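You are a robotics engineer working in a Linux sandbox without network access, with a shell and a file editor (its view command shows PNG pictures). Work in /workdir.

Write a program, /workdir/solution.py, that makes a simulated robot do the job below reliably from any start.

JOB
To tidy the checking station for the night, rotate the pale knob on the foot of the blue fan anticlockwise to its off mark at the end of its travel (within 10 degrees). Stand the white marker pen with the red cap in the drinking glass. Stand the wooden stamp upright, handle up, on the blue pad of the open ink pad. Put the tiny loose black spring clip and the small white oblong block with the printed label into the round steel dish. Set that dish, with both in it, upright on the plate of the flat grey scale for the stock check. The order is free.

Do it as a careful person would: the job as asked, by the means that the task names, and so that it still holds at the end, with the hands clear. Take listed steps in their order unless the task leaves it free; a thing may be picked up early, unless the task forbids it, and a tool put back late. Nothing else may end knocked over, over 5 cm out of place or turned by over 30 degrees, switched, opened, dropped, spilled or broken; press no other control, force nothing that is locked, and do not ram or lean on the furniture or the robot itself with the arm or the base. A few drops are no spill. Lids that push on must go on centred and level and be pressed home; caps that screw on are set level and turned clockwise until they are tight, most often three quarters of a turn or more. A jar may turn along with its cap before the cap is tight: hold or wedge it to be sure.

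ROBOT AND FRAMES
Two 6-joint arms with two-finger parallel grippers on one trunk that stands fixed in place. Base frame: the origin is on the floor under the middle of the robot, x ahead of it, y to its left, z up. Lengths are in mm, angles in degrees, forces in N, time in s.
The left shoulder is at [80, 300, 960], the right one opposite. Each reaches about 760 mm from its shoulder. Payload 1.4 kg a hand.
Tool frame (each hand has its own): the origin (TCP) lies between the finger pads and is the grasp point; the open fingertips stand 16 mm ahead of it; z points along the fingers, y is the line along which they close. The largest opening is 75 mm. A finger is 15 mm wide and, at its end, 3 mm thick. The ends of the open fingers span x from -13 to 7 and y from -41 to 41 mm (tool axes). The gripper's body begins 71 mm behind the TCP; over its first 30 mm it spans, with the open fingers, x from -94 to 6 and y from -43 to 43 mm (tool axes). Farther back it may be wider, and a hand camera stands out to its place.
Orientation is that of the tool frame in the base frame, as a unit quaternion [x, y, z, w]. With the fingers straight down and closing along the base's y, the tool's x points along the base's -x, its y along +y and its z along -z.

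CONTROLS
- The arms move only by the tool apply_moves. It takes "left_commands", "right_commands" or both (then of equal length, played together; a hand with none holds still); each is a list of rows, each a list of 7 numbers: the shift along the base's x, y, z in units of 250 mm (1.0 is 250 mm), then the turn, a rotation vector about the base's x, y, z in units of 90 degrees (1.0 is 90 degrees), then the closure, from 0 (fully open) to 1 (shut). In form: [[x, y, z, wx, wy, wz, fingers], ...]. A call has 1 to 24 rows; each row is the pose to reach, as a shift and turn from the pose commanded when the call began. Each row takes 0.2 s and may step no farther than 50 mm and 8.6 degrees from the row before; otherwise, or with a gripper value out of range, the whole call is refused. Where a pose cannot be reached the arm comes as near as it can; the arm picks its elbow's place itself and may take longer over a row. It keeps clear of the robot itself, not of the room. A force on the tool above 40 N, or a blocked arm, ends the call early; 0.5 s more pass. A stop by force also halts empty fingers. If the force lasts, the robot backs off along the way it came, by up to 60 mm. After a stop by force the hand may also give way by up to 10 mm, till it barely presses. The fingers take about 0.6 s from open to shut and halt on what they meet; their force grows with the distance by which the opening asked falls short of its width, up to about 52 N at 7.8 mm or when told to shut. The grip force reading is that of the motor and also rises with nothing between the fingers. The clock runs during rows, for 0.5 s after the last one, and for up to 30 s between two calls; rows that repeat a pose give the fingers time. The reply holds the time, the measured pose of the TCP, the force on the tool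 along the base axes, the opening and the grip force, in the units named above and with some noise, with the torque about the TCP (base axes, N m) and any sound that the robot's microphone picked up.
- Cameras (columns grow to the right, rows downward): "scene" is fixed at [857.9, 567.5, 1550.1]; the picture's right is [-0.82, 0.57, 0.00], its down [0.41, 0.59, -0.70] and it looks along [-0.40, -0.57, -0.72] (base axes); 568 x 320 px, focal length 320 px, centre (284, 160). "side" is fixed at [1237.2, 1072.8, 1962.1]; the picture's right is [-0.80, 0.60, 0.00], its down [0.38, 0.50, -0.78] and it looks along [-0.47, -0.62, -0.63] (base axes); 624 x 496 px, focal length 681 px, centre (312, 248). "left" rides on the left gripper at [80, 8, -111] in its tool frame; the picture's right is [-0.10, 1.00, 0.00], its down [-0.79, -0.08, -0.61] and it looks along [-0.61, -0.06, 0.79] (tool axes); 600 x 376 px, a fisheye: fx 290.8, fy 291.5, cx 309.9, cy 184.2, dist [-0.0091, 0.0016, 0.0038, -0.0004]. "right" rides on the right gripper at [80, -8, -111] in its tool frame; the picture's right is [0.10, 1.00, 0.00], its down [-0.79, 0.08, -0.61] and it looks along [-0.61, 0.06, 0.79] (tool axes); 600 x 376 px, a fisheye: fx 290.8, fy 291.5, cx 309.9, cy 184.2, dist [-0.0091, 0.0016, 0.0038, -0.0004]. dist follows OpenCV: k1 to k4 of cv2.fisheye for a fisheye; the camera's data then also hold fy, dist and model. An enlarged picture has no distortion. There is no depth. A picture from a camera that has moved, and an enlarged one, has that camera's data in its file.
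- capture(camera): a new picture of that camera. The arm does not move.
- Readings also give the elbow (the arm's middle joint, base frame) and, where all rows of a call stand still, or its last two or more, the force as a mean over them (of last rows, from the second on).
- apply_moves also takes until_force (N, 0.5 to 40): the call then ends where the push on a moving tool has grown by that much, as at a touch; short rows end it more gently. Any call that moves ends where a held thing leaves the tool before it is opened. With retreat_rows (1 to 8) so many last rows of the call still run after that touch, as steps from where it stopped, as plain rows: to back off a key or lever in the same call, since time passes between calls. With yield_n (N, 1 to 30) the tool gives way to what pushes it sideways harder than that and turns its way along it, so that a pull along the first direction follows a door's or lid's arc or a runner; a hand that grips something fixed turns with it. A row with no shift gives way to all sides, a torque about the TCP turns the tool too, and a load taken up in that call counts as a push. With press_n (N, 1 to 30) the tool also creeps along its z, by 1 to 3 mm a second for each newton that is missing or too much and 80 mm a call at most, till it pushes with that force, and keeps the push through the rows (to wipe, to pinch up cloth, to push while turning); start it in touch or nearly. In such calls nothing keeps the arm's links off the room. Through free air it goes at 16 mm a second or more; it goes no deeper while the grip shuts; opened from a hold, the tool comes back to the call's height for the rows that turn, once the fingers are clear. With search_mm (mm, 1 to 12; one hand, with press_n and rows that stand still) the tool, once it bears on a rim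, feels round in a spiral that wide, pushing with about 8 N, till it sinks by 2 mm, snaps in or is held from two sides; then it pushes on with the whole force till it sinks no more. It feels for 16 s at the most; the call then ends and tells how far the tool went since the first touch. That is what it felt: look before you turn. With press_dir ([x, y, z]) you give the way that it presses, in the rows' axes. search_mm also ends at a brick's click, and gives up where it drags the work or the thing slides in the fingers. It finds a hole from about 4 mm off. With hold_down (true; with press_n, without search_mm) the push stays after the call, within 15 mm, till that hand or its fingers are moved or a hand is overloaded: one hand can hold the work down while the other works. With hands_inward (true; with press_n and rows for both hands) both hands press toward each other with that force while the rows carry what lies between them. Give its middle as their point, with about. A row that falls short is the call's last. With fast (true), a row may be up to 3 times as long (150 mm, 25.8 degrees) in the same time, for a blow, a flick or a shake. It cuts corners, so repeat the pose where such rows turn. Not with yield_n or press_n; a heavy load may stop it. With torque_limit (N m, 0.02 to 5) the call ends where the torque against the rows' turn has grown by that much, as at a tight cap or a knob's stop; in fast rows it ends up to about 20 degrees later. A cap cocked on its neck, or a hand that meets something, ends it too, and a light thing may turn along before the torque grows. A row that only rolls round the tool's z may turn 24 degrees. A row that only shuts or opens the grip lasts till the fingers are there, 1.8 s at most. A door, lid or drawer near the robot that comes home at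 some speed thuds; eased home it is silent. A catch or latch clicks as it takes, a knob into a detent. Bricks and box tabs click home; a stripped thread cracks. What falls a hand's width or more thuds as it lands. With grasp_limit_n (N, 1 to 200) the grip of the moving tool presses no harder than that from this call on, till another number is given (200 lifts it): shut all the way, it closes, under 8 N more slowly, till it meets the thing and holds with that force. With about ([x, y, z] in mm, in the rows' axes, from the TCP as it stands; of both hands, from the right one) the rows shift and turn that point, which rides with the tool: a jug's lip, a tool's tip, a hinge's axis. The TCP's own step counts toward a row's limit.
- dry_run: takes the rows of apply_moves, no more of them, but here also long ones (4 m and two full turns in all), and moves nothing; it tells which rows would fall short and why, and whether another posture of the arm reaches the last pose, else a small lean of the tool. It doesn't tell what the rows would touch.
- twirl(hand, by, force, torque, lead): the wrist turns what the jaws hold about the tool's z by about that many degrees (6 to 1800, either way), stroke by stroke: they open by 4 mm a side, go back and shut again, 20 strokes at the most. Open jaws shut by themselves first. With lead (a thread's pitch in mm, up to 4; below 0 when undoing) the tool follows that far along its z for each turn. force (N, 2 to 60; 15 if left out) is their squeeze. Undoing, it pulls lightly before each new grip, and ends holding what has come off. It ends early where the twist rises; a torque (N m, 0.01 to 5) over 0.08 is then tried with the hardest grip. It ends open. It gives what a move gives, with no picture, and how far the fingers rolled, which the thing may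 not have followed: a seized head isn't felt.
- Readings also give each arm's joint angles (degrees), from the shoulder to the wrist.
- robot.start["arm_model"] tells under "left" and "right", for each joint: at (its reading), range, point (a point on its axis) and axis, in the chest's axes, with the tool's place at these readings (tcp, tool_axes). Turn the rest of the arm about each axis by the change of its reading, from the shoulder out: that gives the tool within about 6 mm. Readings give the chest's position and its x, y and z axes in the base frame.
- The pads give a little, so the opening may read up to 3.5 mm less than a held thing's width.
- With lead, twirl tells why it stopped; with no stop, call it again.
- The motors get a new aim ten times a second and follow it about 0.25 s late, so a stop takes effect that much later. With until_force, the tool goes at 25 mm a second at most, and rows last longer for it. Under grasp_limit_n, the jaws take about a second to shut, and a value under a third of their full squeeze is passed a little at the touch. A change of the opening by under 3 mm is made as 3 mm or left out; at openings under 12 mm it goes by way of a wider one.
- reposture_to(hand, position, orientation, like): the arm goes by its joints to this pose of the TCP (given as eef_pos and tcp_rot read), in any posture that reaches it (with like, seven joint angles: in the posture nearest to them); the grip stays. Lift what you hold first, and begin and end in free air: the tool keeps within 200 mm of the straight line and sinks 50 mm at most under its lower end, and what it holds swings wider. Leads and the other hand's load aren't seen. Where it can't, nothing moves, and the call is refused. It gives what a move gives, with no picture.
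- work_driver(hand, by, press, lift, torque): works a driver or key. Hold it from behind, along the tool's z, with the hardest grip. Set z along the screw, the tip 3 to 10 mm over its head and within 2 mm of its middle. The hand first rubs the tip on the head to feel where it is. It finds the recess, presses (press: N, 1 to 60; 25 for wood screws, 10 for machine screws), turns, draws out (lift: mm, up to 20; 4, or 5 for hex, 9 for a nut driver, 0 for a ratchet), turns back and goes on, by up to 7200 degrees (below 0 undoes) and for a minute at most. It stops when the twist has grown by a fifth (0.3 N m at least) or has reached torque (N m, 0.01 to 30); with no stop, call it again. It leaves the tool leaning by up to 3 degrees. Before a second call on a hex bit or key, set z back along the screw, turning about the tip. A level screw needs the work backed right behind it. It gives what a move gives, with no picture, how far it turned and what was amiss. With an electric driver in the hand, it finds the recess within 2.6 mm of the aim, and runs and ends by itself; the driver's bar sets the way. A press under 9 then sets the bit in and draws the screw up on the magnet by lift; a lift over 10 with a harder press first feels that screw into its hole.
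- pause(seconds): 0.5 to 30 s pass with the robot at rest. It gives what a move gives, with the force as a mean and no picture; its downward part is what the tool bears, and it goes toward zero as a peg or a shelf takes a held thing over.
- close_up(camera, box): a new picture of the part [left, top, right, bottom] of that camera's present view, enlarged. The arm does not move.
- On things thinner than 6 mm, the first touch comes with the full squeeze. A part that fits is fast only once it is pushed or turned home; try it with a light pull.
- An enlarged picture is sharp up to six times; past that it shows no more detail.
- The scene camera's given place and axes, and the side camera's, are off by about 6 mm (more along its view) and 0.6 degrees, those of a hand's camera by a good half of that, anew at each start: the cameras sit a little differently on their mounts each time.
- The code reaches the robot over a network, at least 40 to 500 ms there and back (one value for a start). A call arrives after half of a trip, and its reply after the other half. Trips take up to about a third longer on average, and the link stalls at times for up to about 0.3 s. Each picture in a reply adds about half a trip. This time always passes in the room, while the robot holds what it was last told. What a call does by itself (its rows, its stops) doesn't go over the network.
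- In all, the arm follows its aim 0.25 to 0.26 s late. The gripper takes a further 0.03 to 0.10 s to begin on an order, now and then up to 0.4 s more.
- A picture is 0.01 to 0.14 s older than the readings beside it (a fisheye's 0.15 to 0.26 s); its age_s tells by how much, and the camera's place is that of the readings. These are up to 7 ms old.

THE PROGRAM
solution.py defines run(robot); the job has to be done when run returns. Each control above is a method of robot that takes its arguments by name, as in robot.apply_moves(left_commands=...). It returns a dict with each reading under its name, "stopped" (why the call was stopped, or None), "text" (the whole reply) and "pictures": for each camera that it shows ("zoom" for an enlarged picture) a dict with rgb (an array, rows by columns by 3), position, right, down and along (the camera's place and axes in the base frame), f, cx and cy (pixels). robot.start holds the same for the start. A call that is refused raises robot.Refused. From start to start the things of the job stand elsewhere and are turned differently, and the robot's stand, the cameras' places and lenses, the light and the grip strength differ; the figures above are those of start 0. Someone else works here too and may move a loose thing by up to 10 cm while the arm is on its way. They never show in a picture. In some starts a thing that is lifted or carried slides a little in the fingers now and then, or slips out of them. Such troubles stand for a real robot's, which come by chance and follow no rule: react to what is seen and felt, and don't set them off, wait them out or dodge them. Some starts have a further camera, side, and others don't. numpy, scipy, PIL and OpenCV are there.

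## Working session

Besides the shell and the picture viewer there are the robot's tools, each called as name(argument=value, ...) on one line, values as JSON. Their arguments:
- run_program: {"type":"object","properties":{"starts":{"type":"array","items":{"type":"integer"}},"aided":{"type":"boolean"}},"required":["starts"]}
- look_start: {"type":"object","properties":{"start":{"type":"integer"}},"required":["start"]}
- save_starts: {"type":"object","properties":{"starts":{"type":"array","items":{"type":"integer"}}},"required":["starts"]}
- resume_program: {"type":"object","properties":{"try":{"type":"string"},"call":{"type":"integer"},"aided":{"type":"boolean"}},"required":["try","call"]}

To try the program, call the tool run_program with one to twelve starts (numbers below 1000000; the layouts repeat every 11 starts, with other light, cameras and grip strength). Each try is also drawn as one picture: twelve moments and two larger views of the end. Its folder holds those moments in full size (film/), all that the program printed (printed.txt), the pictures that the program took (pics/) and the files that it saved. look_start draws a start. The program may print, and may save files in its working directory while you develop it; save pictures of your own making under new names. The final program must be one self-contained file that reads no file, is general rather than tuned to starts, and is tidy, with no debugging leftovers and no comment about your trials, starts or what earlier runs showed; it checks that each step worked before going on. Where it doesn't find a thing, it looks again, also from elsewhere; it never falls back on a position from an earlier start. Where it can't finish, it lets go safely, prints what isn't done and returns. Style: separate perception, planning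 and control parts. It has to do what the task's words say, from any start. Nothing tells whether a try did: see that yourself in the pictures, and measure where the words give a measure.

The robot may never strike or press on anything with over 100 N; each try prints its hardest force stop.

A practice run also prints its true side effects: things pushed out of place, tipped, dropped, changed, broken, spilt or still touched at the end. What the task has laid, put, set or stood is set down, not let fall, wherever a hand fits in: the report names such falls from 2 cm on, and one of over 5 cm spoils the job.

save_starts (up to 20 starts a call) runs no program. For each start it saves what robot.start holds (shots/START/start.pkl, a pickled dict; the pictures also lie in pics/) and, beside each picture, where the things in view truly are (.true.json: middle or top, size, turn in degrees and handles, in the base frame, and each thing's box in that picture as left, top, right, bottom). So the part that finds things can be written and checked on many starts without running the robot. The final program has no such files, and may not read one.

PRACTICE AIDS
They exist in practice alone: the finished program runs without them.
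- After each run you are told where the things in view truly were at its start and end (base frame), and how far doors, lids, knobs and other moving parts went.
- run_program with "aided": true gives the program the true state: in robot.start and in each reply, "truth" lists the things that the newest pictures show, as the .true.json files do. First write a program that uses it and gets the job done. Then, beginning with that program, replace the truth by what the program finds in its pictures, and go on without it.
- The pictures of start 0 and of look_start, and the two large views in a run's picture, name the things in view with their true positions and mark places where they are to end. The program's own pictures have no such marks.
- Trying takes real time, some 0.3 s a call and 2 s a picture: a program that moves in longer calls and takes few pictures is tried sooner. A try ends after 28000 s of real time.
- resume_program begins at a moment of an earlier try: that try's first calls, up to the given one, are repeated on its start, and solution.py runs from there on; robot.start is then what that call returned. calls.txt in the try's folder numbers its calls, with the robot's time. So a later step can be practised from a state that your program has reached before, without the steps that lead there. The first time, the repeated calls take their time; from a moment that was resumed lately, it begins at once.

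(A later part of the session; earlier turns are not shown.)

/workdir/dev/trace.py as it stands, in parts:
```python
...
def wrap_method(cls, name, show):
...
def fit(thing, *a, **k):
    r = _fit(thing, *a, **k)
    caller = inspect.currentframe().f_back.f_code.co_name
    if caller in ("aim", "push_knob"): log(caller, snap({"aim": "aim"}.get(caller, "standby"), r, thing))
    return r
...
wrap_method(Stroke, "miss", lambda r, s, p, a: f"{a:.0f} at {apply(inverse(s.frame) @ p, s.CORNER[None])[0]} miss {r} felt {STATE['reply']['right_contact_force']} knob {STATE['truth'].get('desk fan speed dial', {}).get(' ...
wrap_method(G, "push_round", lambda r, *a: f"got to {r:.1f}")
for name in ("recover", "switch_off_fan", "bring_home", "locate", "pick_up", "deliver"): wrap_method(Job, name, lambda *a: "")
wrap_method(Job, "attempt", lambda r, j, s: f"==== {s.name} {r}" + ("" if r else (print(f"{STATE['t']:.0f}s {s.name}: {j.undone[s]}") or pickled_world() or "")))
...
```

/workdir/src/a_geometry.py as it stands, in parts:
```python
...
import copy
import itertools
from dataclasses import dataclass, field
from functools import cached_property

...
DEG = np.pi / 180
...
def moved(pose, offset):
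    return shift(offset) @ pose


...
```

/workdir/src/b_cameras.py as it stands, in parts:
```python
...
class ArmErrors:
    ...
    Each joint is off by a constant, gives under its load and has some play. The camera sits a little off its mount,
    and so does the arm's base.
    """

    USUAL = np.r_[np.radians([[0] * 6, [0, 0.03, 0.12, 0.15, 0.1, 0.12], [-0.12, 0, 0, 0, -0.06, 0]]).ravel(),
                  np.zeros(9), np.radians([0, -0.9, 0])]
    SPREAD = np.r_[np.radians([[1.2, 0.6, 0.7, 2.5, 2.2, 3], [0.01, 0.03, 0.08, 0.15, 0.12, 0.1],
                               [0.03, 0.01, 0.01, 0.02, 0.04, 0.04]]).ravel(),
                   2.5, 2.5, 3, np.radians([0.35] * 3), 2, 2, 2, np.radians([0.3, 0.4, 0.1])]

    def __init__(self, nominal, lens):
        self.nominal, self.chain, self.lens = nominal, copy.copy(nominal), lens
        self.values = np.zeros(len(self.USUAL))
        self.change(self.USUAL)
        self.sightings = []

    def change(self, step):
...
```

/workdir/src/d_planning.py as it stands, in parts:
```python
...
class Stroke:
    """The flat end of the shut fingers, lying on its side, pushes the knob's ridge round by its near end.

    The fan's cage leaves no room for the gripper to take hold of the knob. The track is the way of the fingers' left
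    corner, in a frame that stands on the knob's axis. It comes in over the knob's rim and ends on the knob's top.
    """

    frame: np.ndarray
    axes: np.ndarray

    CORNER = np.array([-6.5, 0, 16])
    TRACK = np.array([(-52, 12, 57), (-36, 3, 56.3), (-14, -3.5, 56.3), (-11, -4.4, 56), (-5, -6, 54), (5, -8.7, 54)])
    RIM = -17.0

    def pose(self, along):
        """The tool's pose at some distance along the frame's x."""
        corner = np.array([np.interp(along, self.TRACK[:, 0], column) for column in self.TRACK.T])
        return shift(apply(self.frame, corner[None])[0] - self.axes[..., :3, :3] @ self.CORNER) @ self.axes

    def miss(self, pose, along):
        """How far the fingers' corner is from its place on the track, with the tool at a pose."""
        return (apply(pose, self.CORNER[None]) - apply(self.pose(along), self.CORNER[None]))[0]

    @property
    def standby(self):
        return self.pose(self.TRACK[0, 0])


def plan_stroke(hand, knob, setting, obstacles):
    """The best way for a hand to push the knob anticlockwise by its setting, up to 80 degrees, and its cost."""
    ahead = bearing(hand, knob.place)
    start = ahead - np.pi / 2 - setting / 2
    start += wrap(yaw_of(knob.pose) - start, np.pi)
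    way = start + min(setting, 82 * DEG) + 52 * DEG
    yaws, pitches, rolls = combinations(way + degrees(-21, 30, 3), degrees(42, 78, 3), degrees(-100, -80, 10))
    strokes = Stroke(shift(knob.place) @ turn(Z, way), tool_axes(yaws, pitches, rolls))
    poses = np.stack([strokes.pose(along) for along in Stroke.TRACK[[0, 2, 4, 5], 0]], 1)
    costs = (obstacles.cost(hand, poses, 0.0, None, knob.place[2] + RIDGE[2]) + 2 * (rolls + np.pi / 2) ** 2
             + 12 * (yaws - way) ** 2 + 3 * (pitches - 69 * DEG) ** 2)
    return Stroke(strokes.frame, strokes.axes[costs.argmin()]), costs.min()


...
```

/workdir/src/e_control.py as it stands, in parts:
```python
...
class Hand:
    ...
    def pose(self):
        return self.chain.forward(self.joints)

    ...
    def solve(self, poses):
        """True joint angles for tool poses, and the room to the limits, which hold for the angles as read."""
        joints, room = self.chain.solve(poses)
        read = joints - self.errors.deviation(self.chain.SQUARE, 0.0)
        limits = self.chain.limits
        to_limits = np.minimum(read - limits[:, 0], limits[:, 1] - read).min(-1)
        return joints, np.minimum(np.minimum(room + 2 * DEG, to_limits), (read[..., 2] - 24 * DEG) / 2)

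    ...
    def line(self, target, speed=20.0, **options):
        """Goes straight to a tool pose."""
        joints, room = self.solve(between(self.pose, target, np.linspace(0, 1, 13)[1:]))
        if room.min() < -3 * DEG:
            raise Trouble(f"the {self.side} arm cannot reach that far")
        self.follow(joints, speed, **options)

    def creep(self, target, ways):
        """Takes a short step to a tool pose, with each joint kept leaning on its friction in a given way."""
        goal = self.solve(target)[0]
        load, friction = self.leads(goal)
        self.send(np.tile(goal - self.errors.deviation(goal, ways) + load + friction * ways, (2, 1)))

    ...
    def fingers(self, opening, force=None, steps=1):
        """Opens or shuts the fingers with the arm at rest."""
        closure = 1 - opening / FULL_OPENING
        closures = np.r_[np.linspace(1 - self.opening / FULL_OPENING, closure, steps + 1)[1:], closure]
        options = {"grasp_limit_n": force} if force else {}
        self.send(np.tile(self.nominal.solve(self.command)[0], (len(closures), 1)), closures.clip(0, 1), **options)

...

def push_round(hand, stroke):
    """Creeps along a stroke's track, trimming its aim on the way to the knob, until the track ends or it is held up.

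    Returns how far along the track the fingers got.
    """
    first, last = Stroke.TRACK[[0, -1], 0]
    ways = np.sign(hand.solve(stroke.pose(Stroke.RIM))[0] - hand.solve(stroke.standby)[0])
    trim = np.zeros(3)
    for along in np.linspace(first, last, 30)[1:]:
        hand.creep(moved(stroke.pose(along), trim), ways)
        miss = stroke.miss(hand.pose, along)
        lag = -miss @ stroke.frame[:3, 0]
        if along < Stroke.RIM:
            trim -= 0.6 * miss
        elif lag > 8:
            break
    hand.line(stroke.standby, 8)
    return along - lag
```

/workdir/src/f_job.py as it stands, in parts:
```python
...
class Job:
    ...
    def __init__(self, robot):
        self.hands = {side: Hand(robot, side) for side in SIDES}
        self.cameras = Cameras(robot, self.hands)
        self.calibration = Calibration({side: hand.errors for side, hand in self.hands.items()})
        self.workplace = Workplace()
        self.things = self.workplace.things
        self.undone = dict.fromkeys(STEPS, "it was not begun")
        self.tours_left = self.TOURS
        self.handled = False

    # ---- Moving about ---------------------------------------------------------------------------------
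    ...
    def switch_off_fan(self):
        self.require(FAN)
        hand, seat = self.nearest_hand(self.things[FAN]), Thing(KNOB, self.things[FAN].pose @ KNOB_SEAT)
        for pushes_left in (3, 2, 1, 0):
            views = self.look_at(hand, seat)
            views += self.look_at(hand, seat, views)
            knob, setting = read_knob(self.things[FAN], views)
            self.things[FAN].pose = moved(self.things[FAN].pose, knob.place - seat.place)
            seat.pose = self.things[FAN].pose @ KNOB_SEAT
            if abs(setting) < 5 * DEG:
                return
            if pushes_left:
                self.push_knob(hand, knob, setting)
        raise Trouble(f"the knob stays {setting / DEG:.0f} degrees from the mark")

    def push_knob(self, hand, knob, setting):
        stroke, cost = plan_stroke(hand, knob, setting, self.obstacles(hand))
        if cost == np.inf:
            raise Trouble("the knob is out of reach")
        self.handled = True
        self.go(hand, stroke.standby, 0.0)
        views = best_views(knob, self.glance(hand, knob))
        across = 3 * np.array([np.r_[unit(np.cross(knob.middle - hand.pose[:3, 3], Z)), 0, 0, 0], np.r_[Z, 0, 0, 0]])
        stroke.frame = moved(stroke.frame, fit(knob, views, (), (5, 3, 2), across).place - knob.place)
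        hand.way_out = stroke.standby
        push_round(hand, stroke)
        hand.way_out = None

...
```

run_program(starts=[100,104,105,106,109,110,113,114], aided=true)

```text
start 100: the program ran to its end; ended at 175 s after 86 calls; force stops 0; side effects: none; picture: runs/017_start100/film.png
truly, at the start (base frame, mm): desk fan speed dial middle [743.0, -127.0, 807.0], turned to 80.0 degrees (shut 0.0, open 120.0); marker pen middle [410.0, 225.0, 769.0], turned -171.0 degrees; tumbler middle [702.0, 205.0, 806.0], turned -127.0 degrees; rubber stamp middle [528.0, 242.0, 799.0], turned -83.0 degrees; ink pad top [481.0, 113.0, 774.0], turned -88.0 degrees; spare clip middle [652.0, 0.0, 767.0], turned -90.0 degrees; steel parts dish middle [428.0, -282.0, 781.0], turned 170.0 degrees; LED driver middle [572.0, -198.0, 771.0], turned 103.0 degrees; check scale pan top [503.0, -50.0, 778.0], turned -90.0 degrees; check scale tare button middle [399.0, -105.0, 779.0], slid to -0.0 (shut 0.0, open 2.0); ink pad middle [517.0, 114.0, 768.0], turned -88.0 degrees; check scale middle [485.0, -50.0, 769.0], turned -90.0 degrees; spring clip middle [683.0, 473.0, 783.0], turned to -0.0 degrees (shut 0.0, open 145.0); downlight housing middle [665.0, 550.0, 780.0], turned -77.0 degrees; housing's polybag middle [682.0, 538.0, 775.0]; desk fan middle [783.0, -184.0, 959.0], turned -145.0 degrees
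truly, at the end (base frame, mm): desk fan speed dial middle [743.0, -127.0, 807.0], turned to 0.7 degrees (shut 0.0, open 120.0); marker pen middle [410.0, 225.0, 769.0], turned -171.0 degrees; tumbler middle [702.0, 205.0, 806.0], turned -127.0 degrees; rubber stamp middle [528.0, 242.0, 799.0], turned -83.0 degrees; ink pad top [481.0, 113.0, 774.0], turned -88.0 degrees; spare clip middle [652.0, 0.0, 767.0], turned -90.0 degrees; steel parts dish middle [428.0, -282.0, 781.0], turned 170.0 degrees; LED driver middle [572.0, -198.0, 771.0], turned 103.0 degrees; check scale pan top [503.0, -50.0, 778.0], turned -90.0 degrees; check scale tare button middle [399.0, -105.0, 779.0], slid to -0.0 (shut 0.0, open 2.0)
truly, parts that move: desk fan speed dial turns from 0 (shut) to 120 (open) degrees: 80 at the start, 0 to 80 on the way, 0.7 at the end; check scale tare button slides from 0 (shut) to 2 (open) mm: -0 at the start, -0 to -0 on the way, -0 at the end; spring clip turns from 0 (shut) to 145 (open) degrees: -0 at the start, -0 to -0 on the way, -0 at the end; desk fan vanes turns from 0 (shut) to 180 (open) degrees: 26166.4 at the start, 26166.4 to 386076 on the way, 386076 at the end; clear key slides from 0 (shut) to 7 (open) mm: -0 at the start, -0 to -0 on the way, -0 at the end; spring clip turns from 0 (shut) to 145 (open) degrees: -0 at the start, -0 to -0 on the way, -0 at the end; spring clip turns from 0 (shut) to 145 (open) degrees: -0 at the start, -0 to -0 on the way, -0 at the end; count key slides from 0 (shut) to 7 (open) mm: -0 at the start, -0 to -0 on the way, -0 at the end

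start 104: the program ran to its end; ended at 227 s after 129 calls; force stops 0; side effects: none; picture: runs/017_start104/film.png
truly, at the start (base frame, mm): desk fan speed dial middle [743.0, -127.0, 807.0], turned to 80.0 degrees (shut 0.0, open 120.0); marker pen middle [426.0, 263.0, 769.0], turned -143.0 degrees; tumbler middle [672.0, 127.0, 806.0], turned 114.0 degrees; rubber stamp middle [439.0, 363.0, 799.0], turned -65.0 degrees; ink pad top [443.0, 116.0, 774.0], turned -76.0 degrees; spare clip middle [652.0, 0.0, 767.0], turned -90.0 degrees; steel parts dish middle [470.0, -282.0, 781.0], turned 75.0 degrees; LED driver middle [600.0, -230.0, 771.0], turned -90.0 degrees; check scale pan top [503.0, -50.0, 778.0], turned -90.0 degrees; check scale tare button middle [399.0, -105.0, 779.0], slid to -0.0 (shut 0.0, open 2.0); ink pad middle [478.0, 125.0, 768.0], turned -76.0 degrees; check scale middle [485.0, -50.0, 769.0], turned -90.0 degrees; spring clip middle [683.0, 473.0, 783.0], turned to -0.0 degrees (shut 0.0, open 145.0); downlight housing middle [665.0, 550.0, 780.0], turned -77.0 degrees; housing's polybag middle [682.0, 538.0, 775.0]; desk fan middle [783.0, -184.0, 959.0], turned -145.0 degrees
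truly, at the end (base frame, mm): desk fan speed dial middle [743.0, -127.0, 807.0], turned to 0.7 degrees (shut 0.0, open 120.0); marker pen middle [426.0, 263.0, 769.0], turned -143.0 degrees; tumbler middle [672.0, 127.0, 806.0], turned 114.0 degrees; rubber stamp middle [439.0, 363.0, 799.0], turned -65.0 degrees; ink pad top [443.0, 116.0, 774.0], turned -76.0 degrees; spare clip middle [652.0, 0.0, 767.0], turned -90.0 degrees; steel parts dish middle [470.0, -282.0, 781.0], turned 75.0 degrees; LED driver middle [600.0, -230.0, 771.0], turned -90.0 degrees; check scale pan top [503.0, -50.0, 778.0], turned -90.0 degrees; check scale tare button middle [399.0, -105.0, 779.0], slid to -0.0 (shut 0.0, open 2.0); ink pad middle [478.0, 125.0, 768.0], turned -76.0 degrees
truly, parts that move: desk fan speed dial turns from 0 (shut) to 120 (open) degrees: 80 at the start, -0 to 80 on the way, 0.7 at the end; check scale tare button slides from 0 (shut) to 2 (open) mm: -0 at the start, -0 to -0 on the way, -0 at the end; spring clip turns from 0 (shut) to 145 (open) degrees: -0 at the start, -0 to -0 on the way, -0 at the end; desk fan vanes turns from 0 (shut) to 180 (open) degrees: 26090.6 at the start, 26090.6 to 379070 on the way, 379070 at the end; clear key slides from 0 (shut) to 7 (open) mm: -0 at the start, -0 to -0 on the way, -0 at the end; spring clip turns from 0 (shut) to 145 (open) degrees: -0 at the start, -0 to -0 on the way, -0 at the end; spring clip turns from 0 (shut) to 145 (open) degrees: -0 at the start, -0 to -0 on the way, -0 at the end; count key slides from 0 (shut) to 7 (open) mm: -0 at the start, -0 to -0 on the way, -0 at the end

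start 105: the program ran to its end; ended at 222 s after 130 calls; force stops 0; side effects: none; picture: runs/017_start105/film.png
truly, at the start (base frame, mm): desk fan speed dial middle [693.0, -277.0, 807.0], turned to 80.0 degrees (shut 0.0, open 120.0); marker pen middle [330.0, 20.0, 769.0], turned -90.0 degrees; tumbler middle [620.0, 123.0, 806.0], turned 99.0 degrees; crate stand middle [102.0, 1765.0, 305.0], turned -90.0 degrees; rubber stamp middle [328.0, 184.0, 799.0], turned -111.0 degrees; ink pad top [431.0, 54.0, 774.0], turned -89.0 degrees; spare clip middle [602.0, -150.0, 767.0], turned -90.0 degrees; steel parts dish middle [376.0, -414.0, 781.0], turned -113.0 degrees; LED driver middle [527.0, -369.0, 771.0], turned -94.0 degrees; check scale pan top [453.0, -200.0, 778.0], turned -90.0 degrees; check scale tare button middle [349.0, -255.0, 779.0], slid to -0.0 (shut 0.0, open 2.0); check scale middle [435.0, -200.0, 769.0], turned -90.0 degrees; spring clip middle [633.0, 323.0, 783.0], turned to -0.0 degrees (shut 0.0, open 145.0); downlight housing middle [615.0, 400.0, 780.0], turned -77.0 degrees; housing's polybag middle [632.0, 388.0, 775.0]; ink pad middle [467.0, 55.0, 768.0], turned -89.0 degrees
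truly, at the end (base frame, mm): desk fan speed dial middle [693.0, -277.0, 807.0], turned to 0.7 degrees (shut 0.0, open 120.0); marker pen middle [330.0, 20.0, 769.0], turned -90.0 degrees; tumbler middle [620.0, 123.0, 806.0], turned 99.0 degrees; crate stand middle [102.0, 1765.0, 305.0], turned -90.0 degrees; rubber stamp middle [328.0, 184.0, 799.0], turned -111.0 degrees; ink pad top [431.0, 54.0, 774.0], turned -89.0 degrees; spare clip middle [602.0, -150.0, 767.0], turned -90.0 degrees; steel parts dish middle [376.0, -414.0, 781.0], turned -113.0 degrees; LED driver middle [527.0, -369.0, 771.0], turned -94.0 degrees; check scale pan top [453.0, -200.0, 778.0], turned -90.0 degrees; check scale tare button middle [349.0, -255.0, 779.0], slid to -0.0 (shut 0.0, open 2.0); check scale middle [435.0, -200.0, 769.0], turned -90.0 degrees; downlight housing middle [615.0, 400.0, 780.0], turned -77.0 degrees
truly, parts that move: desk fan speed dial turns from 0 (shut) to 120 (open) degrees: 80 at the start, 0 to 80 on the way, 0.7 at the end; check scale tare button slides from 0 (shut) to 2 (open) mm: -0 at the start, -0 to -0 on the way, -0 at the end; spring clip turns from 0 (shut) to 145 (open) degrees: -0 at the start, -0 to -0 on the way, -0 at the end; clear key slides from 0 (shut) to 7 (open) mm: -0 at the start, -0 to -0 on the way, -0 at the end; count key slides from 0 (shut) to 7 (open) mm: -0 at the start, -0 to -0 on the way, -0 at the end; desk fan vanes turns from 0 (shut) to 180 (open) degrees: 26166.4 at the start, 26166.4 to 369393 on the way, 369393 at the end; spring clip turns from 0 (shut) to 145 (open) degrees: -0 at the start, -0 to -0 on the way, -0 at the end; spring clip turns from 0 (shut) to 145 (open) degrees: -0 at the start,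 -0 to -0 on the way, -0 at the end

start 106: the program ran to its end; ended at 235 s after 124 calls; force stops 0; side effects: none; picture: runs/017_start106/film.png
truly, at the start (base frame, mm): desk fan speed dial middle [693.0, -77.0, 807.0], turned to 80.0 degrees (shut 0.0, open 120.0); marker pen middle [331.0, 203.0, 769.0], turned 90.0 degrees; tumbler middle [657.0, 307.0, 806.0], turned 109.0 degrees; rubber stamp middle [430.0, 383.0, 799.0], turned 63.0 degrees; ink pad top [482.0, 243.0, 774.0], turned 135.0 degrees; spare clip middle [602.0, 50.0, 767.0], turned -90.0 degrees; steel parts dish middle [426.0, -201.0, 781.0], turned -163.0 degrees; LED driver middle [550.0, -180.0, 771.0], turned -90.0 degrees; check scale pan top [453.0, 0.0, 778.0], turned -90.0 degrees; ink pad middle [456.0, 217.0, 768.0], turned 135.0 degrees; check scale tare button middle [349.0, -55.0, 779.0], slid to -0.0 (shut 0.0, open 2.0); check scale middle [435.0, 0.0, 769.0], turned -90.0 degrees; spring clip middle [633.0, 523.0, 783.0], turned to -0.0 degrees (shut 0.0, open 145.0); desk fan middle [733.0, -134.0, 959.0], turned -145.0 degrees; count key middle [676.0, 55.0, 818.0], slid to -0.0 (shut 0.0, open 7.0); downlight housing middle [615.0, 600.0, 780.0], turned -77.0 degrees
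truly, at the end (base frame, mm): desk fan speed dial middle [693.0, -77.0, 807.0], turned to 0.7 degrees (shut 0.0, open 120.0); marker pen middle [331.0, 203.0, 769.0], turned 90.0 degrees; tumbler middle [657.0, 307.0, 806.0], turned 109.0 degrees; rubber stamp middle [430.0, 383.0, 799.0], turned 63.0 degrees; ink pad top [482.0, 243.0, 774.0], turned 135.0 degrees; spare clip middle [602.0, 50.0, 767.0], turned -90.0 degrees; steel parts dish middle [426.0, -201.0, 781.0], turned -163.0 degrees; LED driver middle [550.0, -180.0, 771.0], turned -90.0 degrees; check scale pan top [453.0, 0.0, 778.0], turned -90.0 degrees; ink pad middle [456.0, 217.0, 768.0], turned 135.0 degrees
truly, parts that move: desk fan speed dial turns from 0 (shut) to 120 (open) degrees: 80 at the start, -0 to 80 on the way, 0.7 at the end; check scale tare button slides from 0 (shut) to 2 (open) mm: -0 at the start, -0 to -0 on the way, -0 at the end; spring clip turns from 0 (shut) to 145 (open) degrees: -0 at the start, -0 to -0 on the way, -0 at the end; count key slides from 0 (shut) to 7 (open) mm: -0 at the start, -0 to -0 on the way, -0 at the end; desk fan vanes turns from 0 (shut) to 180 (open) degrees: 26343.3 at the start, 26343.3 to 398324 on the way, 398324 at the end; clear key slides from 0 (shut) to 7 (open) mm: -0 at the start, -0 to -0 on the way, -0 at the end; spring clip turns from 0 (shut) to 145 (open) degrees: -0 at the start, -0 to -0 on the way, -0 at the end; spring clip turns from 0 (shut) to 145 (open) degrees: -0 at the start, -0 to -0 on the way, -0 at the end

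start 109: the program ran to its end; ended at 272 s after 124 calls; force stops 0; side effects: none; picture: runs/017_start109/film.png
truly, at the start (base frame, mm): desk fan speed dial middle [693.0, -77.0, 807.0], turned to 80.0 degrees (shut 0.0, open 120.0); marker pen middle [329.0, 178.0, 769.0], turned -106.0 degrees; tumbler middle [647.0, 281.0, 806.0], turned 79.0 degrees; rubber stamp middle [553.0, 313.0, 799.0], turned -29.0 degrees; ink pad top [493.0, 160.0, 774.0], turned 82.0 degrees; spare clip middle [602.0, 50.0, 767.0], turned -90.0 degrees; steel parts dish middle [381.0, -210.0, 781.0], turned 50.0 degrees; LED driver middle [550.0, -180.0, 771.0], turned -90.0 degrees; check scale pan top [453.0, 0.0, 778.0], turned -90.0 degrees; ink pad middle [457.0, 165.0, 768.0], turned 82.0 degrees; check scale tare button middle [349.0, -55.0, 779.0], slid to -0.0 (shut 0.0, open 2.0); check scale middle [435.0, 0.0, 769.0], turned -90.0 degrees; spring clip middle [633.0, 523.0, 783.0], turned to -0.0 degrees (shut 0.0, open 145.0); desk fan middle [733.0, -134.0, 959.0], turned -145.0 degrees; count key middle [676.0, 55.0, 818.0], slid to -0.0 (shut 0.0, open 7.0); downlight housing middle [615.0, 600.0, 780.0], turned -77.0 degrees
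truly, at the end (base frame, mm): desk fan speed dial middle [693.0, -77.0, 807.0], turned to 0.7 degrees (shut 0.0, open 120.0); marker pen middle [329.0, 178.0, 769.0], turned -106.0 degrees; tumbler middle [647.0, 281.0, 806.0], turned 79.0 degrees; rubber stamp middle [553.0, 313.0, 799.0], turned -29.0 degrees; ink pad top [493.0, 160.0, 774.0], turned 82.0 degrees; spare clip middle [602.0, 50.0, 767.0], turned -90.0 degrees; steel parts dish middle [381.0, -210.0, 781.0], turned 50.0 degrees; LED driver middle [550.0, -180.0, 771.0], turned -90.0 degrees; check scale pan top [453.0, 0.0, 778.0], turned -90.0 degrees; ink pad middle [457.0, 165.0, 768.0], turned 82.0 degrees; check scale tare button middle [349.0, -55.0, 779.0], slid to -0.0 (shut 0.0, open 2.0)
truly, parts that move: desk fan speed dial turns from 0 (shut) to 120 (open) degrees: 80 at the start, -0 to 80 on the way, 0.7 at the end; check scale tare button slides from 0 (shut) to 2 (open) mm: -0 at the start, -0 to -0 on the way, -0 at the end; spring clip turns from 0 (shut) to 145 (open) degrees: -0 at the start, -0 to -0 on the way, -0 at the end; count key slides from 0 (shut) to 7 (open) mm: -0 at the start, -0 to -0 on the way, -0 at the end; desk fan vanes turns from 0 (shut) to 180 (open) degrees: 26671.9 at the start, 26671.9 to 456334 on the way, 456334 at the end; clear key slides from 0 (shut) to 7 (open) mm: -0 at the start, -0 to -0 on the way, -0 at the end; spring clip turns from 0 (shut) to 145 (open) degrees: -0 at the start, -0 to -0 on the way, -0 at the end; spring clip turns from 0 (shut) to 145 (open) degrees: -0 at the start, -0 to -0 on the way, -0 at the end

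start 110: the program ran to its end; ended at 199 s after 125 calls; force stops 0; side effects: none; picture: runs/017_start110/film.png
truly, at the start (base frame, mm): desk fan speed dial middle [743.0, -77.0, 807.0], turned to 80.0 degrees (shut 0.0, open 120.0); marker pen middle [411.0, 337.0, 769.0], turned -64.0 degrees; tumbler middle [580.0, 290.0, 806.0], turned -95.0 degrees; rubber stamp middle [568.0, 406.0, 799.0], turned -4.0 degrees; ink pad top [464.0, 180.0, 774.0], turned -90.0 degrees; spare clip middle [652.0, 50.0, 767.0], turned -90.0 degrees; steel parts dish middle [439.0, -225.0, 781.0], turned -134.0 degrees; LED driver middle [600.0, -180.0, 771.0], turned -90.0 degrees; check scale pan top [503.0, 0.0, 778.0], turned -90.0 degrees; ink pad middle [500.0, 180.0, 768.0], turned -90.0 degrees; check scale tare button middle [399.0, -55.0, 779.0], slid to -0.0 (shut 0.0, open 2.0); check scale middle [485.0, 0.0, 769.0], turned -90.0 degrees; spring clip middle [683.0, 523.0, 783.0], turned to -0.0 degrees (shut 0.0, open 145.0); count key middle [726.0, 55.0, 818.0], slid to -0.0 (shut 0.0, open 7.0); downlight housing middle [665.0, 600.0, 780.0], turned -77.0 degrees; desk fan middle [783.0, -134.0, 959.0], turned -145.0 degrees
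truly, at the end (base frame, mm): desk fan speed dial middle [743.0, -77.0, 807.0], turned to 0.7 degrees (shut 0.0, open 120.0); marker pen middle [411.0, 337.0, 769.0], turned -64.0 degrees; tumbler middle [580.0, 290.0, 806.0], turned -95.0 degrees; rubber stamp middle [568.0, 406.0, 799.0], turned -4.0 degrees; ink pad top [464.0, 180.0, 774.0], turned -90.0 degrees; spare clip middle [652.0, 50.0, 767.0], turned -90.0 degrees; steel parts dish middle [439.0, -225.0, 781.0], turned -134.0 degrees; LED driver middle [600.0, -180.0, 771.0], turned -90.0 degrees; check scale pan top [503.0, 0.0, 778.0], turned -90.0 degrees; ink pad middle [500.0, 180.0, 768.0], turned -90.0 degrees
truly, parts that move: desk fan speed dial turns from 0 (shut) to 120 (open) degrees: 80 at the start, -0 to 80 on the way, 0.7 at the end; check scale tare button slides from 0 (shut) to 2 (open) mm: -0 at the start, -0 to -0 on the way, -0 at the end; spring clip turns from 0 (shut) to 145 (open) degrees: -0 at the start, -0 to -0 on the way, -0 at the end; count key slides from 0 (shut) to 7 (open) mm: -0 at the start, -0 to -0 on the way, -0 at the end; desk fan vanes turns from 0 (shut) to 180 (open) degrees: 26368.6 at the start, 26368.6 to 342730 on the way, 342730 at the end; spring clip turns from 0 (shut) to 145 (open) degrees: -0 at the start, -0 to -0 on the way, -0 at the end; spring clip turns from 0 (shut) to 145 (open) degrees: -0 at the start, -0 to -0 on the way, -0 at the end; clear key slides from 0 (shut) to 7 (open) mm: -0 at the start, -0 to -0 on the way, -0 at the end

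start 113: the program ran to its end; ended at 188 s after 82 calls; force stops 0; side effects: none; picture: runs/017_start113/film.png
truly, at the start (base frame, mm): desk fan speed dial middle [693.0, -127.0, 807.0], turned to 80.0 degrees (shut 0.0, open 120.0); marker pen middle [326.0, 126.0, 769.0], turned -87.0 degrees; tumbler middle [596.0, 286.0, 806.0], turned -65.0 degrees; rubber stamp middle [473.0, 303.0, 799.0], turned -21.0 degrees; ink pad top [424.0, 136.0, 774.0], turned -72.0 degrees; spare clip middle [602.0, 0.0, 767.0], turned -90.0 degrees; steel parts dish middle [423.0, -282.0, 781.0], turned -89.0 degrees; LED driver middle [550.0, -230.0, 771.0], turned -90.0 degrees; check scale pan top [453.0, -50.0, 778.0], turned -90.0 degrees; ink pad middle [459.0, 147.0, 768.0], turned -72.0 degrees; check scale tare button middle [349.0, -105.0, 779.0], slid to -0.0 (shut 0.0, open 2.0); check scale middle [435.0, -50.0, 769.0], turned -90.0 degrees; spring clip middle [633.0, 473.0, 783.0], turned to -0.0 degrees (shut 0.0, open 145.0); downlight housing middle [615.0, 550.0, 780.0], turned -77.0 degrees; housing's polybag middle [632.0, 538.0, 775.0]; desk fan middle [733.0, -184.0, 959.0], turned -145.0 degrees
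truly, at the end (base frame, mm): desk fan speed dial middle [693.0, -127.0, 807.0], turned to 0.7 degrees (shut 0.0, open 120.0); marker pen middle [326.0, 126.0, 769.0], turned -87.0 degrees; tumbler middle [596.0, 286.0, 806.0], turned -65.0 degrees; rubber stamp middle [473.0, 303.0, 799.0], turned -21.0 degrees; ink pad top [424.0, 136.0, 774.0], turned -72.0 degrees; spare clip middle [602.0, 0.0, 767.0], turned -90.0 degrees; steel parts dish middle [423.0, -282.0, 781.0], turned -89.0 degrees; LED driver middle [550.0, -230.0, 771.0], turned -90.0 degrees; check scale pan top [453.0, -50.0, 778.0], turned -90.0 degrees; check scale tare button middle [349.0, -105.0, 779.0], slid to -0.0 (shut 0.0, open 2.0); ink pad middle [459.0, 147.0, 768.0], turned -72.0 degrees
truly, parts that move: desk fan speed dial turns from 0 (shut) to 120 (open) degrees: 80 at the start, -0 to 80 on the way, 0.7 at the end; check scale tare button slides from 0 (shut) to 2 (open) mm: -0 at the start, -0 to -0 on the way, -0 at the end; spring clip turns from 0 (shut) to 145 (open) degrees: -0 at the start, -0 to -0 on the way, -0 at the end; desk fan vanes turns from 0 (shut) to 180 (open) degrees: 26267.5 at the start, 26267.5 to 410268 on the way, 410268 at the end; clear key slides from 0 (shut) to 7 (open) mm: -0 at the start, -0 to -0 on the way, -0 at the end; count key slides from 0 (shut) to 7 (open) mm: -0 at the start, -0 to -0 on the way, -0 at the end; spring clip turns from 0 (shut) to 145 (open) degrees: -0 at the start, -0 to -0 on the way, -0 at the end; spring clip turns from 0 (shut) to 145 (open) degrees: -0 at the start, -0 to -0 on the way, -0 at the end

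start 114: the program ran to its end; ended at 213 s after 124 calls; force stops 0; side effects: none; picture: runs/017_start114/film.png
truly, at the start (base frame, mm): desk fan speed dial middle [743.0, -127.0, 807.0], turned to 80.0 degrees (shut 0.0, open 120.0); marker pen middle [380.0, 170.0, 769.0], turned -90.0 degrees; tumbler middle [690.0, 154.0, 806.0], turned -74.0 degrees; rubber stamp middle [622.0, 328.0, 799.0], turned -152.0 degrees; ink pad top [521.0, 163.0, 774.0], turned -20.0 degrees; spare clip middle [652.0, 0.0, 767.0], turned -90.0 degrees; steel parts dish middle [475.0, -278.0, 781.0], turned -99.0 degrees; LED driver middle [600.0, -230.0, 771.0], turned -90.0 degrees; check scale pan top [503.0, -50.0, 778.0], turned -90.0 degrees; ink pad middle [533.0, 197.0, 768.0], turned -20.0 degrees; check scale tare button middle [399.0, -105.0, 779.0], slid to -0.0 (shut 0.0, open 2.0); check scale middle [485.0, -50.0, 769.0], turned -90.0 degrees; spring clip middle [683.0, 473.0, 783.0], turned to -0.0 degrees (shut 0.0, open 145.0); downlight housing middle [665.0, 550.0, 780.0], turned -77.0 degrees; housing's polybag middle [682.0, 538.0, 775.0]; desk fan middle [783.0, -184.0, 959.0], turned -145.0 degrees
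truly, at the end (base frame, mm): desk fan speed dial middle [743.0, -127.0, 807.0], turned to 0.7 degrees (shut 0.0, open 120.0); marker pen middle [380.0, 170.0, 769.0], turned -90.0 degrees; tumbler middle [690.0, 154.0, 806.0], turned -74.0 degrees; rubber stamp middle [622.0, 328.0, 799.0], turned -152.0 degrees; ink pad top [521.0, 163.0, 774.0], turned -20.0 degrees; spare clip middle [652.0, 0.0, 767.0], turned -90.0 degrees; steel parts dish middle [475.0, -278.0, 781.0], turned -99.0 degrees; LED driver middle [600.0, -230.0, 771.0], turned -90.0 degrees; check scale pan top [503.0, -50.0, 778.0], turned -90.0 degrees; check scale tare button middle [399.0, -105.0, 779.0], slid to -0.0 (shut 0.0, open 2.0)
truly, parts that move: desk fan speed dial turns from 0 (shut) to 120 (open) degrees: 80 at the start, -0 to 80 on the way, 0.7 at the end; check scale tare button slides from 0 (shut) to 2 (open) mm: -0 at the start, -0 to -0 on the way, -0 at the end; spring clip turns from 0 (shut) to 145 (open) degrees: -0 at the start, -0 to -0 on the way, -0 at the end; desk fan vanes turns from 0 (shut) to 180 (open) degrees: 26166.4 at the start, 26166.4 to 361884 on the way, 361884 at the end; clear key slides from 0 (shut) to 7 (open) mm: -0 at the start, -0 to -0 on the way, -0 at the end; spring clip turns from 0 (shut) to 145 (open) degrees: -0 at the start, -0 to -0 on the way, -0 at the end; spring clip turns from 0 (shut) to 145 (open) degrees: -0 at the start, -0 to -0 on the way, -0 at the end; count key slides from 0 (shut) to 7 (open) mm: -0 at the start, -0 to -0 on the way, -0 at the end
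```

```bash
cd /workdir && for s in 100 104 105 106 109 110 113 114; do echo "== $s"; grep -E "sightings|read_knob|got to|standby|TROUBLE|REPLY" runs/017_start$s/log.txt | sed -E 's/knob \[[^]]*\] yaw/yaw/; s/true \[[^]]*\]//' | cut -c1-190; done; grep -E "miss -?[0-9]+ at" runs/017_start104/log.txt | awk 'NR>10 && NR<30 || NR>42' | cut -c1-140
```

```text
== 100
[32 54s] survey left sightings 2 mount [ 2.8  0.9 -2.9] [0.1 0.2 0.3]; right sightings 2 mount [ 2.   0.1 -2.5] [-0.2  0.4  0.3] cpu 28.4
[41 102s] read_knob yaw -131 tilt 0 q0.98 e2.9 v2  setting 75.0 true 80.0 
[68 142s]   REPLY apply_moves None ['heard: click']
[74 149s]   REPLY apply_moves None ['heard: click']
[76 154s] push_round got to 3.7 
[84 167s] read_knob yaw -57 tilt 0 q0.98 e3.0 v2  setting 2.0 true 0.7 
== 104
[32 52s] survey left sightings 2 mount [-0.9 -4.7  3.7] [-0.1  0.3  0.4]; right sightings 2 mount [ 3.8 -4.3  0.1] [-0.3 -0.1 -0.2] cpu 25.1
[41 96s] read_knob yaw -130 tilt 0 q0.98 e2.9 v2  setting 76.7 true 80.0 
[71 137s]   REPLY apply_moves None ['heard: click']
[76 145s] push_round got to 0.1 
[84 158s] read_knob yaw -92 tilt 0 q0.99 e3.0 v2  setting 38.8 true 39.4 
[117 202s]   REPLY apply_moves None ['heard: click']
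[119 206s] push_round got to 4.9 
[127 220s] read_knob yaw -54 tilt 0 q0.99 e3.0 v2  setting 0.9 true 0.7 
== 105
[32 50s] survey left sightings 2 mount [ 0.3 -2.5  1.8] [-0.   0.1  0.2]; right sightings 2 mount [ 2.1 -0.6 -1.3] [-0.5 -0.  -0.1] cpu 27.1
[42 96s] read_knob yaw -132 tilt 0 q0.98 e2.9 v2  setting 76.1 true 80.0 
[71 134s]   REPLY apply_moves None ['heard: click']
[77 143s] push_round got to 1.2 
[85 155s] read_knob yaw -81 tilt 0 q0.97 e2.9 v2  setting 24.9 true 23.8 
[118 198s]   REPLY apply_moves None ['heard: click']
[120 202s] push_round got to 2.6 
[128 215s] read_knob yaw 122 tilt 0 q0.98 e2.9 v2  setting 1.9 true 0.7 
== 106
[32 55s] survey left sightings 2 mount [ 0.8  1.7 13. ] [-0.2  0.1 -0. ]; right sightings 2 mount [-1.7  2.9  2.9] [-0.2  0.2 -0.1] cpu 28.0
[40 102s] read_knob yaw -132 tilt 0 q0.96 e2.9 v2  setting 78.6 true 80.0 
[68 143s]   REPLY apply_moves None ['heard: click']
[74 153s] push_round got to -1.4 
[81 164s] read_knob yaw -89 tilt 0 q0.97 e2.9 v2  setting 36.1 true 32.4 
[113 211s]   REPLY apply_moves None ['heard: click']
[115 215s] push_round got to 3.1 
[122 226s] read_knob yaw 126 tilt 0 q0.97 e2.9 v2  setting 0.6 true 0.7 
== 109
[32 62s] survey left sightings 2 mount [ 5.1 -2.6  1. ] [ 0.2  0.  -0.2]; right sightings 2 mount [ 2.3  2.4 -7.4] [-0.2  0.4 -0.2] cpu 29.2
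[40 114s] read_knob yaw -132 tilt 0 q0.98 e2.9 v2  setting 77.7 true 80.0 
[68 165s]   REPLY apply_moves None ['heard: click']
[74 176s] push_round got to -1.0 
[81 188s] read_knob yaw -90 tilt 0 q0.98 e2.9 v2  setting 35.7 true 34.4 
[113 245s]   REPLY apply_moves None ['heard: click']
[115 250s] push_round got to 3.5 
[122 262s] read_knob yaw -56 tilt 0 q0.97 e2.9 v2  setting 1.5 true 0.7 
== 110
[32 48s] survey left sightings 2 mount [-0.1 -0.3  1.7] [0.1 0.1 0.1]; right sightings 2 mount [-2.9 -2.2 -5.1] [ 0.2 -0.2 -0. ] cpu 27.2
[41 90s] read_knob yaw -135 tilt 0 q0.98 e2.9 v2  setting 79.4 true 80.0 
[69 123s]   REPLY apply_moves None ['heard: click']
[75 131s] push_round got to 1.5 
[82 141s] read_knob yaw -82 tilt 0 q0.97 e2.9 v2  setting 26.9 true 25.0 
[114 178s]   REPLY apply_moves None ['heard: click']
[116 182s] push_round got to 3.6 
[123 192s] read_knob yaw 123 tilt 0 q0.97 e2.9 v2  setting 3.1 true 0.7 
== 113
[32 62s] survey left sightings 2 mount [-1.5 -2.3 -3.6] [-0.3 -0.2  0.2]; right sightings 2 mount [ 0.9 -3.9 -1.4] [-0.2  0.  -0.2] cpu 27.7
[39 109s] read_knob yaw -136 tilt 0 q0.97 e2.9 v2  setting 80.0 true 80.0 
[63 149s]   REPLY apply_moves None ['heard: click']
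[69 157s]   REPLY apply_moves None ['heard: click']
[72 164s] push_round got to 3.8 
[80 179s] read_knob yaw -56 tilt 0 q0.98 e3.0 v2  setting 0.0 true 0.7 
== 114
[32 51s] survey left sightings 2 mount [1.8 1.7 1.1] [ 0.3 -0.3  0.1]; right sightings 2 mount [ 0.2 -1.3  0.8] [-0.1 -0.   0. ] cpu 27.4
[40 94s] read_knob yaw -125 tilt 0 q0.97 e2.9 v2  setting 71.4 true 80.0 
[67 130s]   REPLY apply_moves None ['heard: click']
[74 139s] push_round got to 0.8 
[81 150s] read_knob yaw -78 tilt 0 q0.97 e2.9 v2  setting 24.5 true 22.4 
[113 191s]   REPLY apply_moves None ['heard: click']
[115 195s] push_round got to 2.7 
[122 205s] read_knob yaw 125 tilt 0 q0.96 e2.9 v2  setting 1.5 true 0.7 
[57 122s] miss -30 at [-30.4   0.5  55.8] miss [-0.  -0.8 -0.5] felt [-11.7, -4.7, 4.2] knob 80.0 
[58 123s] miss -28 at [-28.3   1.   56.5] miss [0.1 0.3 0.2] felt [-6.3, -2.5, 2.4] knob 80.0 
[59 124s] miss -26 at [-26.7   0.3  55.1] miss [-0.3  0.1 -1.2] felt [-6.1, -2.6, 2.9] knob 80.0 
[60 125s] miss -24 at [-24.7  -0.1  56.3] miss [-0.2  0.3  0. ] felt [-5.4, -1.8, 2.9] knob 80.0 
[61 126s] miss -23 at [-23.3  -0.4  56. ] miss [-0.7  0.6 -0.3] felt [-7.6, -2.4, 2.0] knob 80.0 
[62 127s] miss -21 at [-20.7  -1.4  56.9] miss [-0.1  0.1  0.6] felt [-6.8, -2.6, 1.8] knob 80.0 
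[63 128s] miss -19 at [-18.3  -2.5  56.5] miss [ 0.3 -0.3  0.2] felt [-6.3, -2.2, 2.5] knob 80.0 
[64 129s] miss -17 at [-16.2  -2.4  56.7] miss [0.4 0.3 0.4] felt [-5.9, -1.7, 2.1] knob 80.0 
[65 130s] miss -15 at [-14.6  -3.5  56.8] miss [ 0.  -0.2  0.5] felt [-6.7, -2.6, 1.9] knob 80.0 
[66 132s] miss -13 at [-14.3  -3.9  54.3] miss [-1.6 -0.  -1.9] felt [-6.8, -1.8, 2.0] knob 79.9 
[67 133s] miss -11 at [-14.2  -4.2  51.1] miss [-3.5  0.3 -4.8] felt [-10.1, -3.2, 3.0] knob 79.7 
[68 134s] miss -9 at [-12.6  -8.3  48.4] miss [-3.9 -3.2 -6.8] felt [-10.6, -3.5, 2.8] knob 79.6 
[69 135s] miss -7 at [-10.  -10.5  48.1] miss [-3.2 -5.  -6.5] felt [-8.3, -2.3, 2.4] knob 74.6 
[70 136s] miss -5 at [ -7.7 -11.6  48.4] miss [-2.9 -5.6 -5.6] felt [-9.2, -3.6, 3.1] knob 71.9 
[71 137s] miss -3 at [ -5.6 -13.   48.5] miss [-2.8 -6.4 -5.5] felt [-8.2, -2.6, 2.1] knob 59.2 
[72 138s] miss -1 at [ -4.6 -13.8  48.4] miss [-3.8 -6.6 -5.6] felt [-13.3, -4.3, 4.1] knob 58.2 
[73 139s] miss 1 at [ -4.3 -14.5  48.4] miss [-5.4 -6.8 -5.6] felt [-14.9, -4.5, 4.3] knob 58.0 
[74 141s] miss 3 at [ -2.9 -15.6  48.1] miss [-6.  -7.3 -5.9] felt [-13.9, -4.8, 3.8] knob 51.9 
[75 142s] miss 5 at [  0.1 -16.9  48.2] miss [-5.  -8.2 -5.8] felt [-12.8, -4.1, 3.2] knob 39.6 
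[103 187s] miss -24 at [-24.   -0.3  55.9] miss [ 0.5  0.1 -0.4] felt [-4.1, -1.6, 1.9] knob 39.4 
[104 188s] miss -23 at [-22.1  -0.6  56.7] miss [0.4 0.4 0.4] felt [-8.1, -3.1, 2.9] knob 39.4 
[105 189s] miss -21 at [-20.4  -0.7  56.5] miss [0.2 0.8 0.2] felt [-5.8, -1.9, 2.1] knob 39.4 
[106 190s] miss -19 at [-19.   -1.7  56.1] miss [-0.4  0.4 -0.2] felt [-6.7, -1.9, 3.4] knob 39.4 
[107 191s] miss -17 at [-16.1  -1.7  56.9] miss [0.6 1.  0.6] felt [-5.9, -2.9, 2.2] knob 39.4 
[108 192s] miss -15 at [-13.5  -3.3  56. ] miss [ 1.1 -0.  -0.3] felt [-3.8, -1.2, 0.9] knob 39.4 
[109 193s] miss -13 at [-12.3  -3.6  55.9] miss [ 0.4  0.3 -0.3] felt [-7.9, -2.2, 2.3] knob 39.4 
[110 194s] miss -11 at [-9.9 -4.8 55.6] miss [ 0.8 -0.4 -0.3] felt [-6.3, -2.1, 2.1] knob 39.4 
[111 196s] miss -9 at [-7.8 -5.7 55.4] miss [ 1.  -0.7  0.2] felt [-8.0, -2.6, 2.2] knob 39.4 
[112 197s] miss -7 at [-6.  -6.3 54.5] miss [ 0.8 -0.8 -0.1] felt [-7.9, -2.8, 2.8] knob 39.4 
[113 198s] miss -5 at [-4.5 -6.4 52.6] miss [ 0.3 -0.3 -1.4] felt [-9.2, -2.4, 3.2] knob 37.8 
[114 199s] miss -3 at [-3.9 -6.5 52.7] miss [-1.   0.1 -1.3] felt [-3.6, 0.5, 1.3] knob 32.5 
[115 200s] miss -1 at [-2.8 -6.9 52. ] miss [-1.9  0.2 -2. ] felt [-12.2, -2.7, 3.1] knob 26.6 
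[116 201s] miss 1 at [ 0.2 -9.5 52.1] miss [-0.9 -1.8 -1.9] felt [-10.2, -2.9, 3.5] knob 10.7 
[117 202s] miss 3 at [  3.  -10.6  52.3] miss [-0.  -2.4 -1.7] felt [-8.7, -2.8, 3.3] knob -0.0 
[118 203s] miss 5 at [  4.9 -12.2  52.3] miss [-0.1 -3.5 -1.7] felt [-7.3, -3.8, 2.1] knob -0.0 
```

```bash
cd /workdir && python - <<'EOF'
p='src/d_planning.py'; s=open(p).read()
s=s.replace('''    TRACK = np.array([(-52, 12, 57), (-36, 3, 56.3), (-14, -3.5, 56.3), (-11, -4.4, 56), (-5, -6, 54), (5, -8.7, 54)])
    RIM = -17.0
''','''    TRACK = np.array([(-52, 12, 57), (-36, 3, 57), (-12, -3.5, 57), (-5, -5.5, 54), (6, -8.5, 54)])
    RIM = -16.0
''').replace("Stroke.TRACK[[0, 2, 4, 5], 0]]","Stroke.TRACK[:, 0]]")
open(p,'w').write(s)
p='src/e_control.py'; s=open(p).read()
a=s.index("def push_round(hand, stroke):")
s=s[:a]+'''def push_round(hand, stroke):
    """Creeps along a stroke's track until that ends or the fingers are held up, and draws back.

    The aim is trimmed on the way to the knob. A soft arm sinks where it is held up, so it is aimed higher by its lag
    until the knob's top is under the fingers.
    """
    first, last = Stroke.TRACK[[0, -1], 0]
    ways = np.sign(hand.solve(stroke.pose(Stroke.RIM))[0] - hand.solve(stroke.standby)[0])
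    trim, lift = np.zeros(3), 0.0
    for along in np.r_[np.linspace(first, Stroke.RIM, 15)[1:], np.linspace(Stroke.RIM, last, 17)[1:]]:
        hand.creep(moved(stroke.pose(along), trim + lift * Z), ways)
        miss = stroke.miss(hand.pose, along)
        lag = -miss @ stroke.frame[:3, 0]
        if along <= Stroke.RIM:
            trim -= 0.6 * miss
        elif lag > 8:
            break
        else:
            lift = np.clip(1.5 * lag, 0, 3.5) * (along - lag < -10)
    hand.line(stroke.standby, 8)
'''
open(p,'w').write(s)
p='src/b_cameras.py'; s=open(p).read()
s=s.replace("2.5, 2.5, 3, np.radians([0.35] * 3)","2.5, 2.5, 5, np.radians([0.35] * 3)")
open(p,'w').write(s)
p='src/f_job.py'; s=open(p).read()
s=s.replace('''        for pushes_left in (3, 2, 1, 0):
''','''        before = np.inf
        for pushes_left in (3, 2, 1, 0):
''').replace('''            if pushes_left:
                self.push_knob(hand, knob, setting)
''','''            if setting > before - 10 * DEG:
                self.stroke_heights.rotate(-1)
            if pushes_left:
                self.push_knob(hand, knob, setting)
            before = setting
''').replace('''        stroke.frame = moved(stroke.frame, fit(knob, views, (), (5, 3, 2), across).place - knob.place)
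''','''        correction = fit(knob, views, (), (5, 3, 2), across).place - knob.place
        stroke.frame = moved(stroke.frame, correction + self.stroke_heights[0] * Z)
''').replace('''        self.tours_left = self.TOURS
''','''        self.tours_left = self.TOURS
        self.stroke_heights = deque([0, -1.7, 1.7, -3.4, 3.4])
''')
open(p,'w').write(s)
p='src/a_geometry.py'; s=open(p).read()
s=s.replace("import itertools\n","import itertools\nfrom collections import deque\n")
open(p,'w').write(s)
p='dev/trace.py'; s=open(p).read()
s=s.replace('wrap_method(G, "push_round", lambda r, *a: f"got to {r:.1f}")\n','')
open(p,'w').write(s)
EOF
python build.py trace knob; cat /tmp/c1.py; ls runs/016_start101/world*; grep -nE "clip" runs/016_start101/log.txt | head -30 | cut -c1-200
```

```text
import sys; sys.path.insert(0,'/workdir/tools')
from replay import *
for w in sys.argv[1:]:
    hands,T,cl=run_world(w); print(w,{t.kind.name:(t.place.round(),round(np.degrees(yaw_of(t.pose)))) for t in T.values() if t.kind in (CLIP,DISH,BLOCK,COUNTER,SCALE,GLASS)})
    ob=Obstacles(T.values(),cl)
    for s,h in hands.items():
        G=plan_grasps(h,T[CLIP],ob); print(s,len(G))
        for g in G[:4]:
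            r=plan_release(h,g,T[DISH],ob)
            print(f"  {g.cost:.1f}",describe(h,g.pose),g.pose[:3,2],why(h,ways_in(g.pose[None],g.approach[None])[0],g.opening,T,cl,None,760),'| rel',r and f"{r.cost:.1f}")
runs/016_start101/world_141.pkl
runs/016_start101/world_181.pkl
runs/016_start101/world_189.pkl
runs/016_start101/world_192.pkl
runs/016_start101/world_256.pkl
runs/016_start101/world_259.pkl
runs/016_start101/world_262.pkl
runs/016_start101/world_265.pkl
runs/016_start101/world_475.pkl
runs/016_start101/world_478.pkl
runs/016_start101/world_481.pkl
runs/016_start101/world_484.pkl
2:[52 63s] survey fan [ 771. -230.] 0.79; scale [ 478. -100.] 0.88; dish [ 421. -317.] 0.85; ink pad [467.  97.] 0.79; counter [713. -59.] 0.74; glass [694. 212.] 0.54; block [ 555. -316.] 0.95; pen [
3:[52 63s] plan_transfer clip left none 
4:[52 63s] plan_transfer clip 4.7 of 4.7 r [638. -50. 781.] p38 j5 18 j6 47 r8 
5:[52 63s] plan_transfer clip 7.4 of 7.4 l [639. -48. 776.] p50 j5 -15 j6 -12 r6 
6:[52 63s] plan_transfer clip 9.1 of 9.1 r [637. -51. 782.] p36 j5 1 j6 33 r8 
47:[123 194s] plan_transfer clip left none 
48:[123 194s] plan_transfer clip 4.7 of 4.7 r [638. -50. 781.] p38 j5 18 j6 47 r8 
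54:[138 213s] match clip [645.7 -48.  767. ] yaw -33 tilt 0 q0.96 e1.4 v1 moved [0.8 1.7 0. ] 1.2d true [652. -50. 767.] 
55:[138 213s] plan_transfer clip left none 
56:[138 213s] plan_transfer clip 4.8 of 4.8 r [638. -48. 781.] p38 j5 19 j6 48 r7 
59:[141 219s] aim clip [660.8 -39.7 767. ] yaw -48 tilt 0 q0.16 e1.4 v1 moved [15.   8.3  0. ] 15.0d true [624.   3. 767.]
60:[141 219s]   TROUBLE in pick_up the clip is no longer where it was
61:[141 219s] attempt ==== clip False cpu 6.6
63:[142 222s] plan_transfer clip left none 
64:[142 222s] plan_transfer clip 4.8 of 4.8 r [638. -48. 781.] p38 j5 19 j6 48 r7 
70:[155 238s] match clip [663.3 -50.7 767. ] yaw 146 tilt 0 q0.15 e1.4 v1 moved [17.5 -2.7  0. ] 179.7d true [624.   3. 767.] 
73:[164 250s] match clip [676.9 -45.3 770.5] yaw 95 tilt 17 q0.62 e2.8 v2 moved [31.2  2.7  3.5] 128.2d true [624.   3. 767.] 
74:[164 250s] plan_transfer clip left none 
75:[164 250s] plan_transfer clip right none 
78:[172 259s] match clip [682.  -47.  770.5] yaw -88 tilt 17 q0.69 e1.4 v1 moved [ 5.  -1.7 -0. ] 176.4d true [624.   3. 767.] 
81:[181 271s] match clip [682.4 -43.3 770.5] yaw -87 tilt 17 q0.74 e2.8 v2 moved [ 5.4  1.9 -0. ] 177.5d true [624.   3. 767.] 
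82:[181 271s]   TROUBLE in bring_home there is no way to bring the clip to the dish
83:[181 271s] attempt ==== clip False cpu 10.7
84:[181 271s] plan_transfer clip left none 
85:[181 271s] plan_transfer clip right none 
88:[189 278s] match clip [683.1 -43.6 770.5] yaw -83 tilt 17 q0.78 e1.4 v1 moved [ 0.8 -0.3 -0. ] 4.0d true [624.   3. 767.] 
89:[189 278s]   TROUBLE in bring_home there is no way to bring the clip to the dish
90:[189 278s] attempt ==== clip False 
91:[189 278s] plan_transfer clip left none 
92:[189 278s] plan_transfer clip right none 
```

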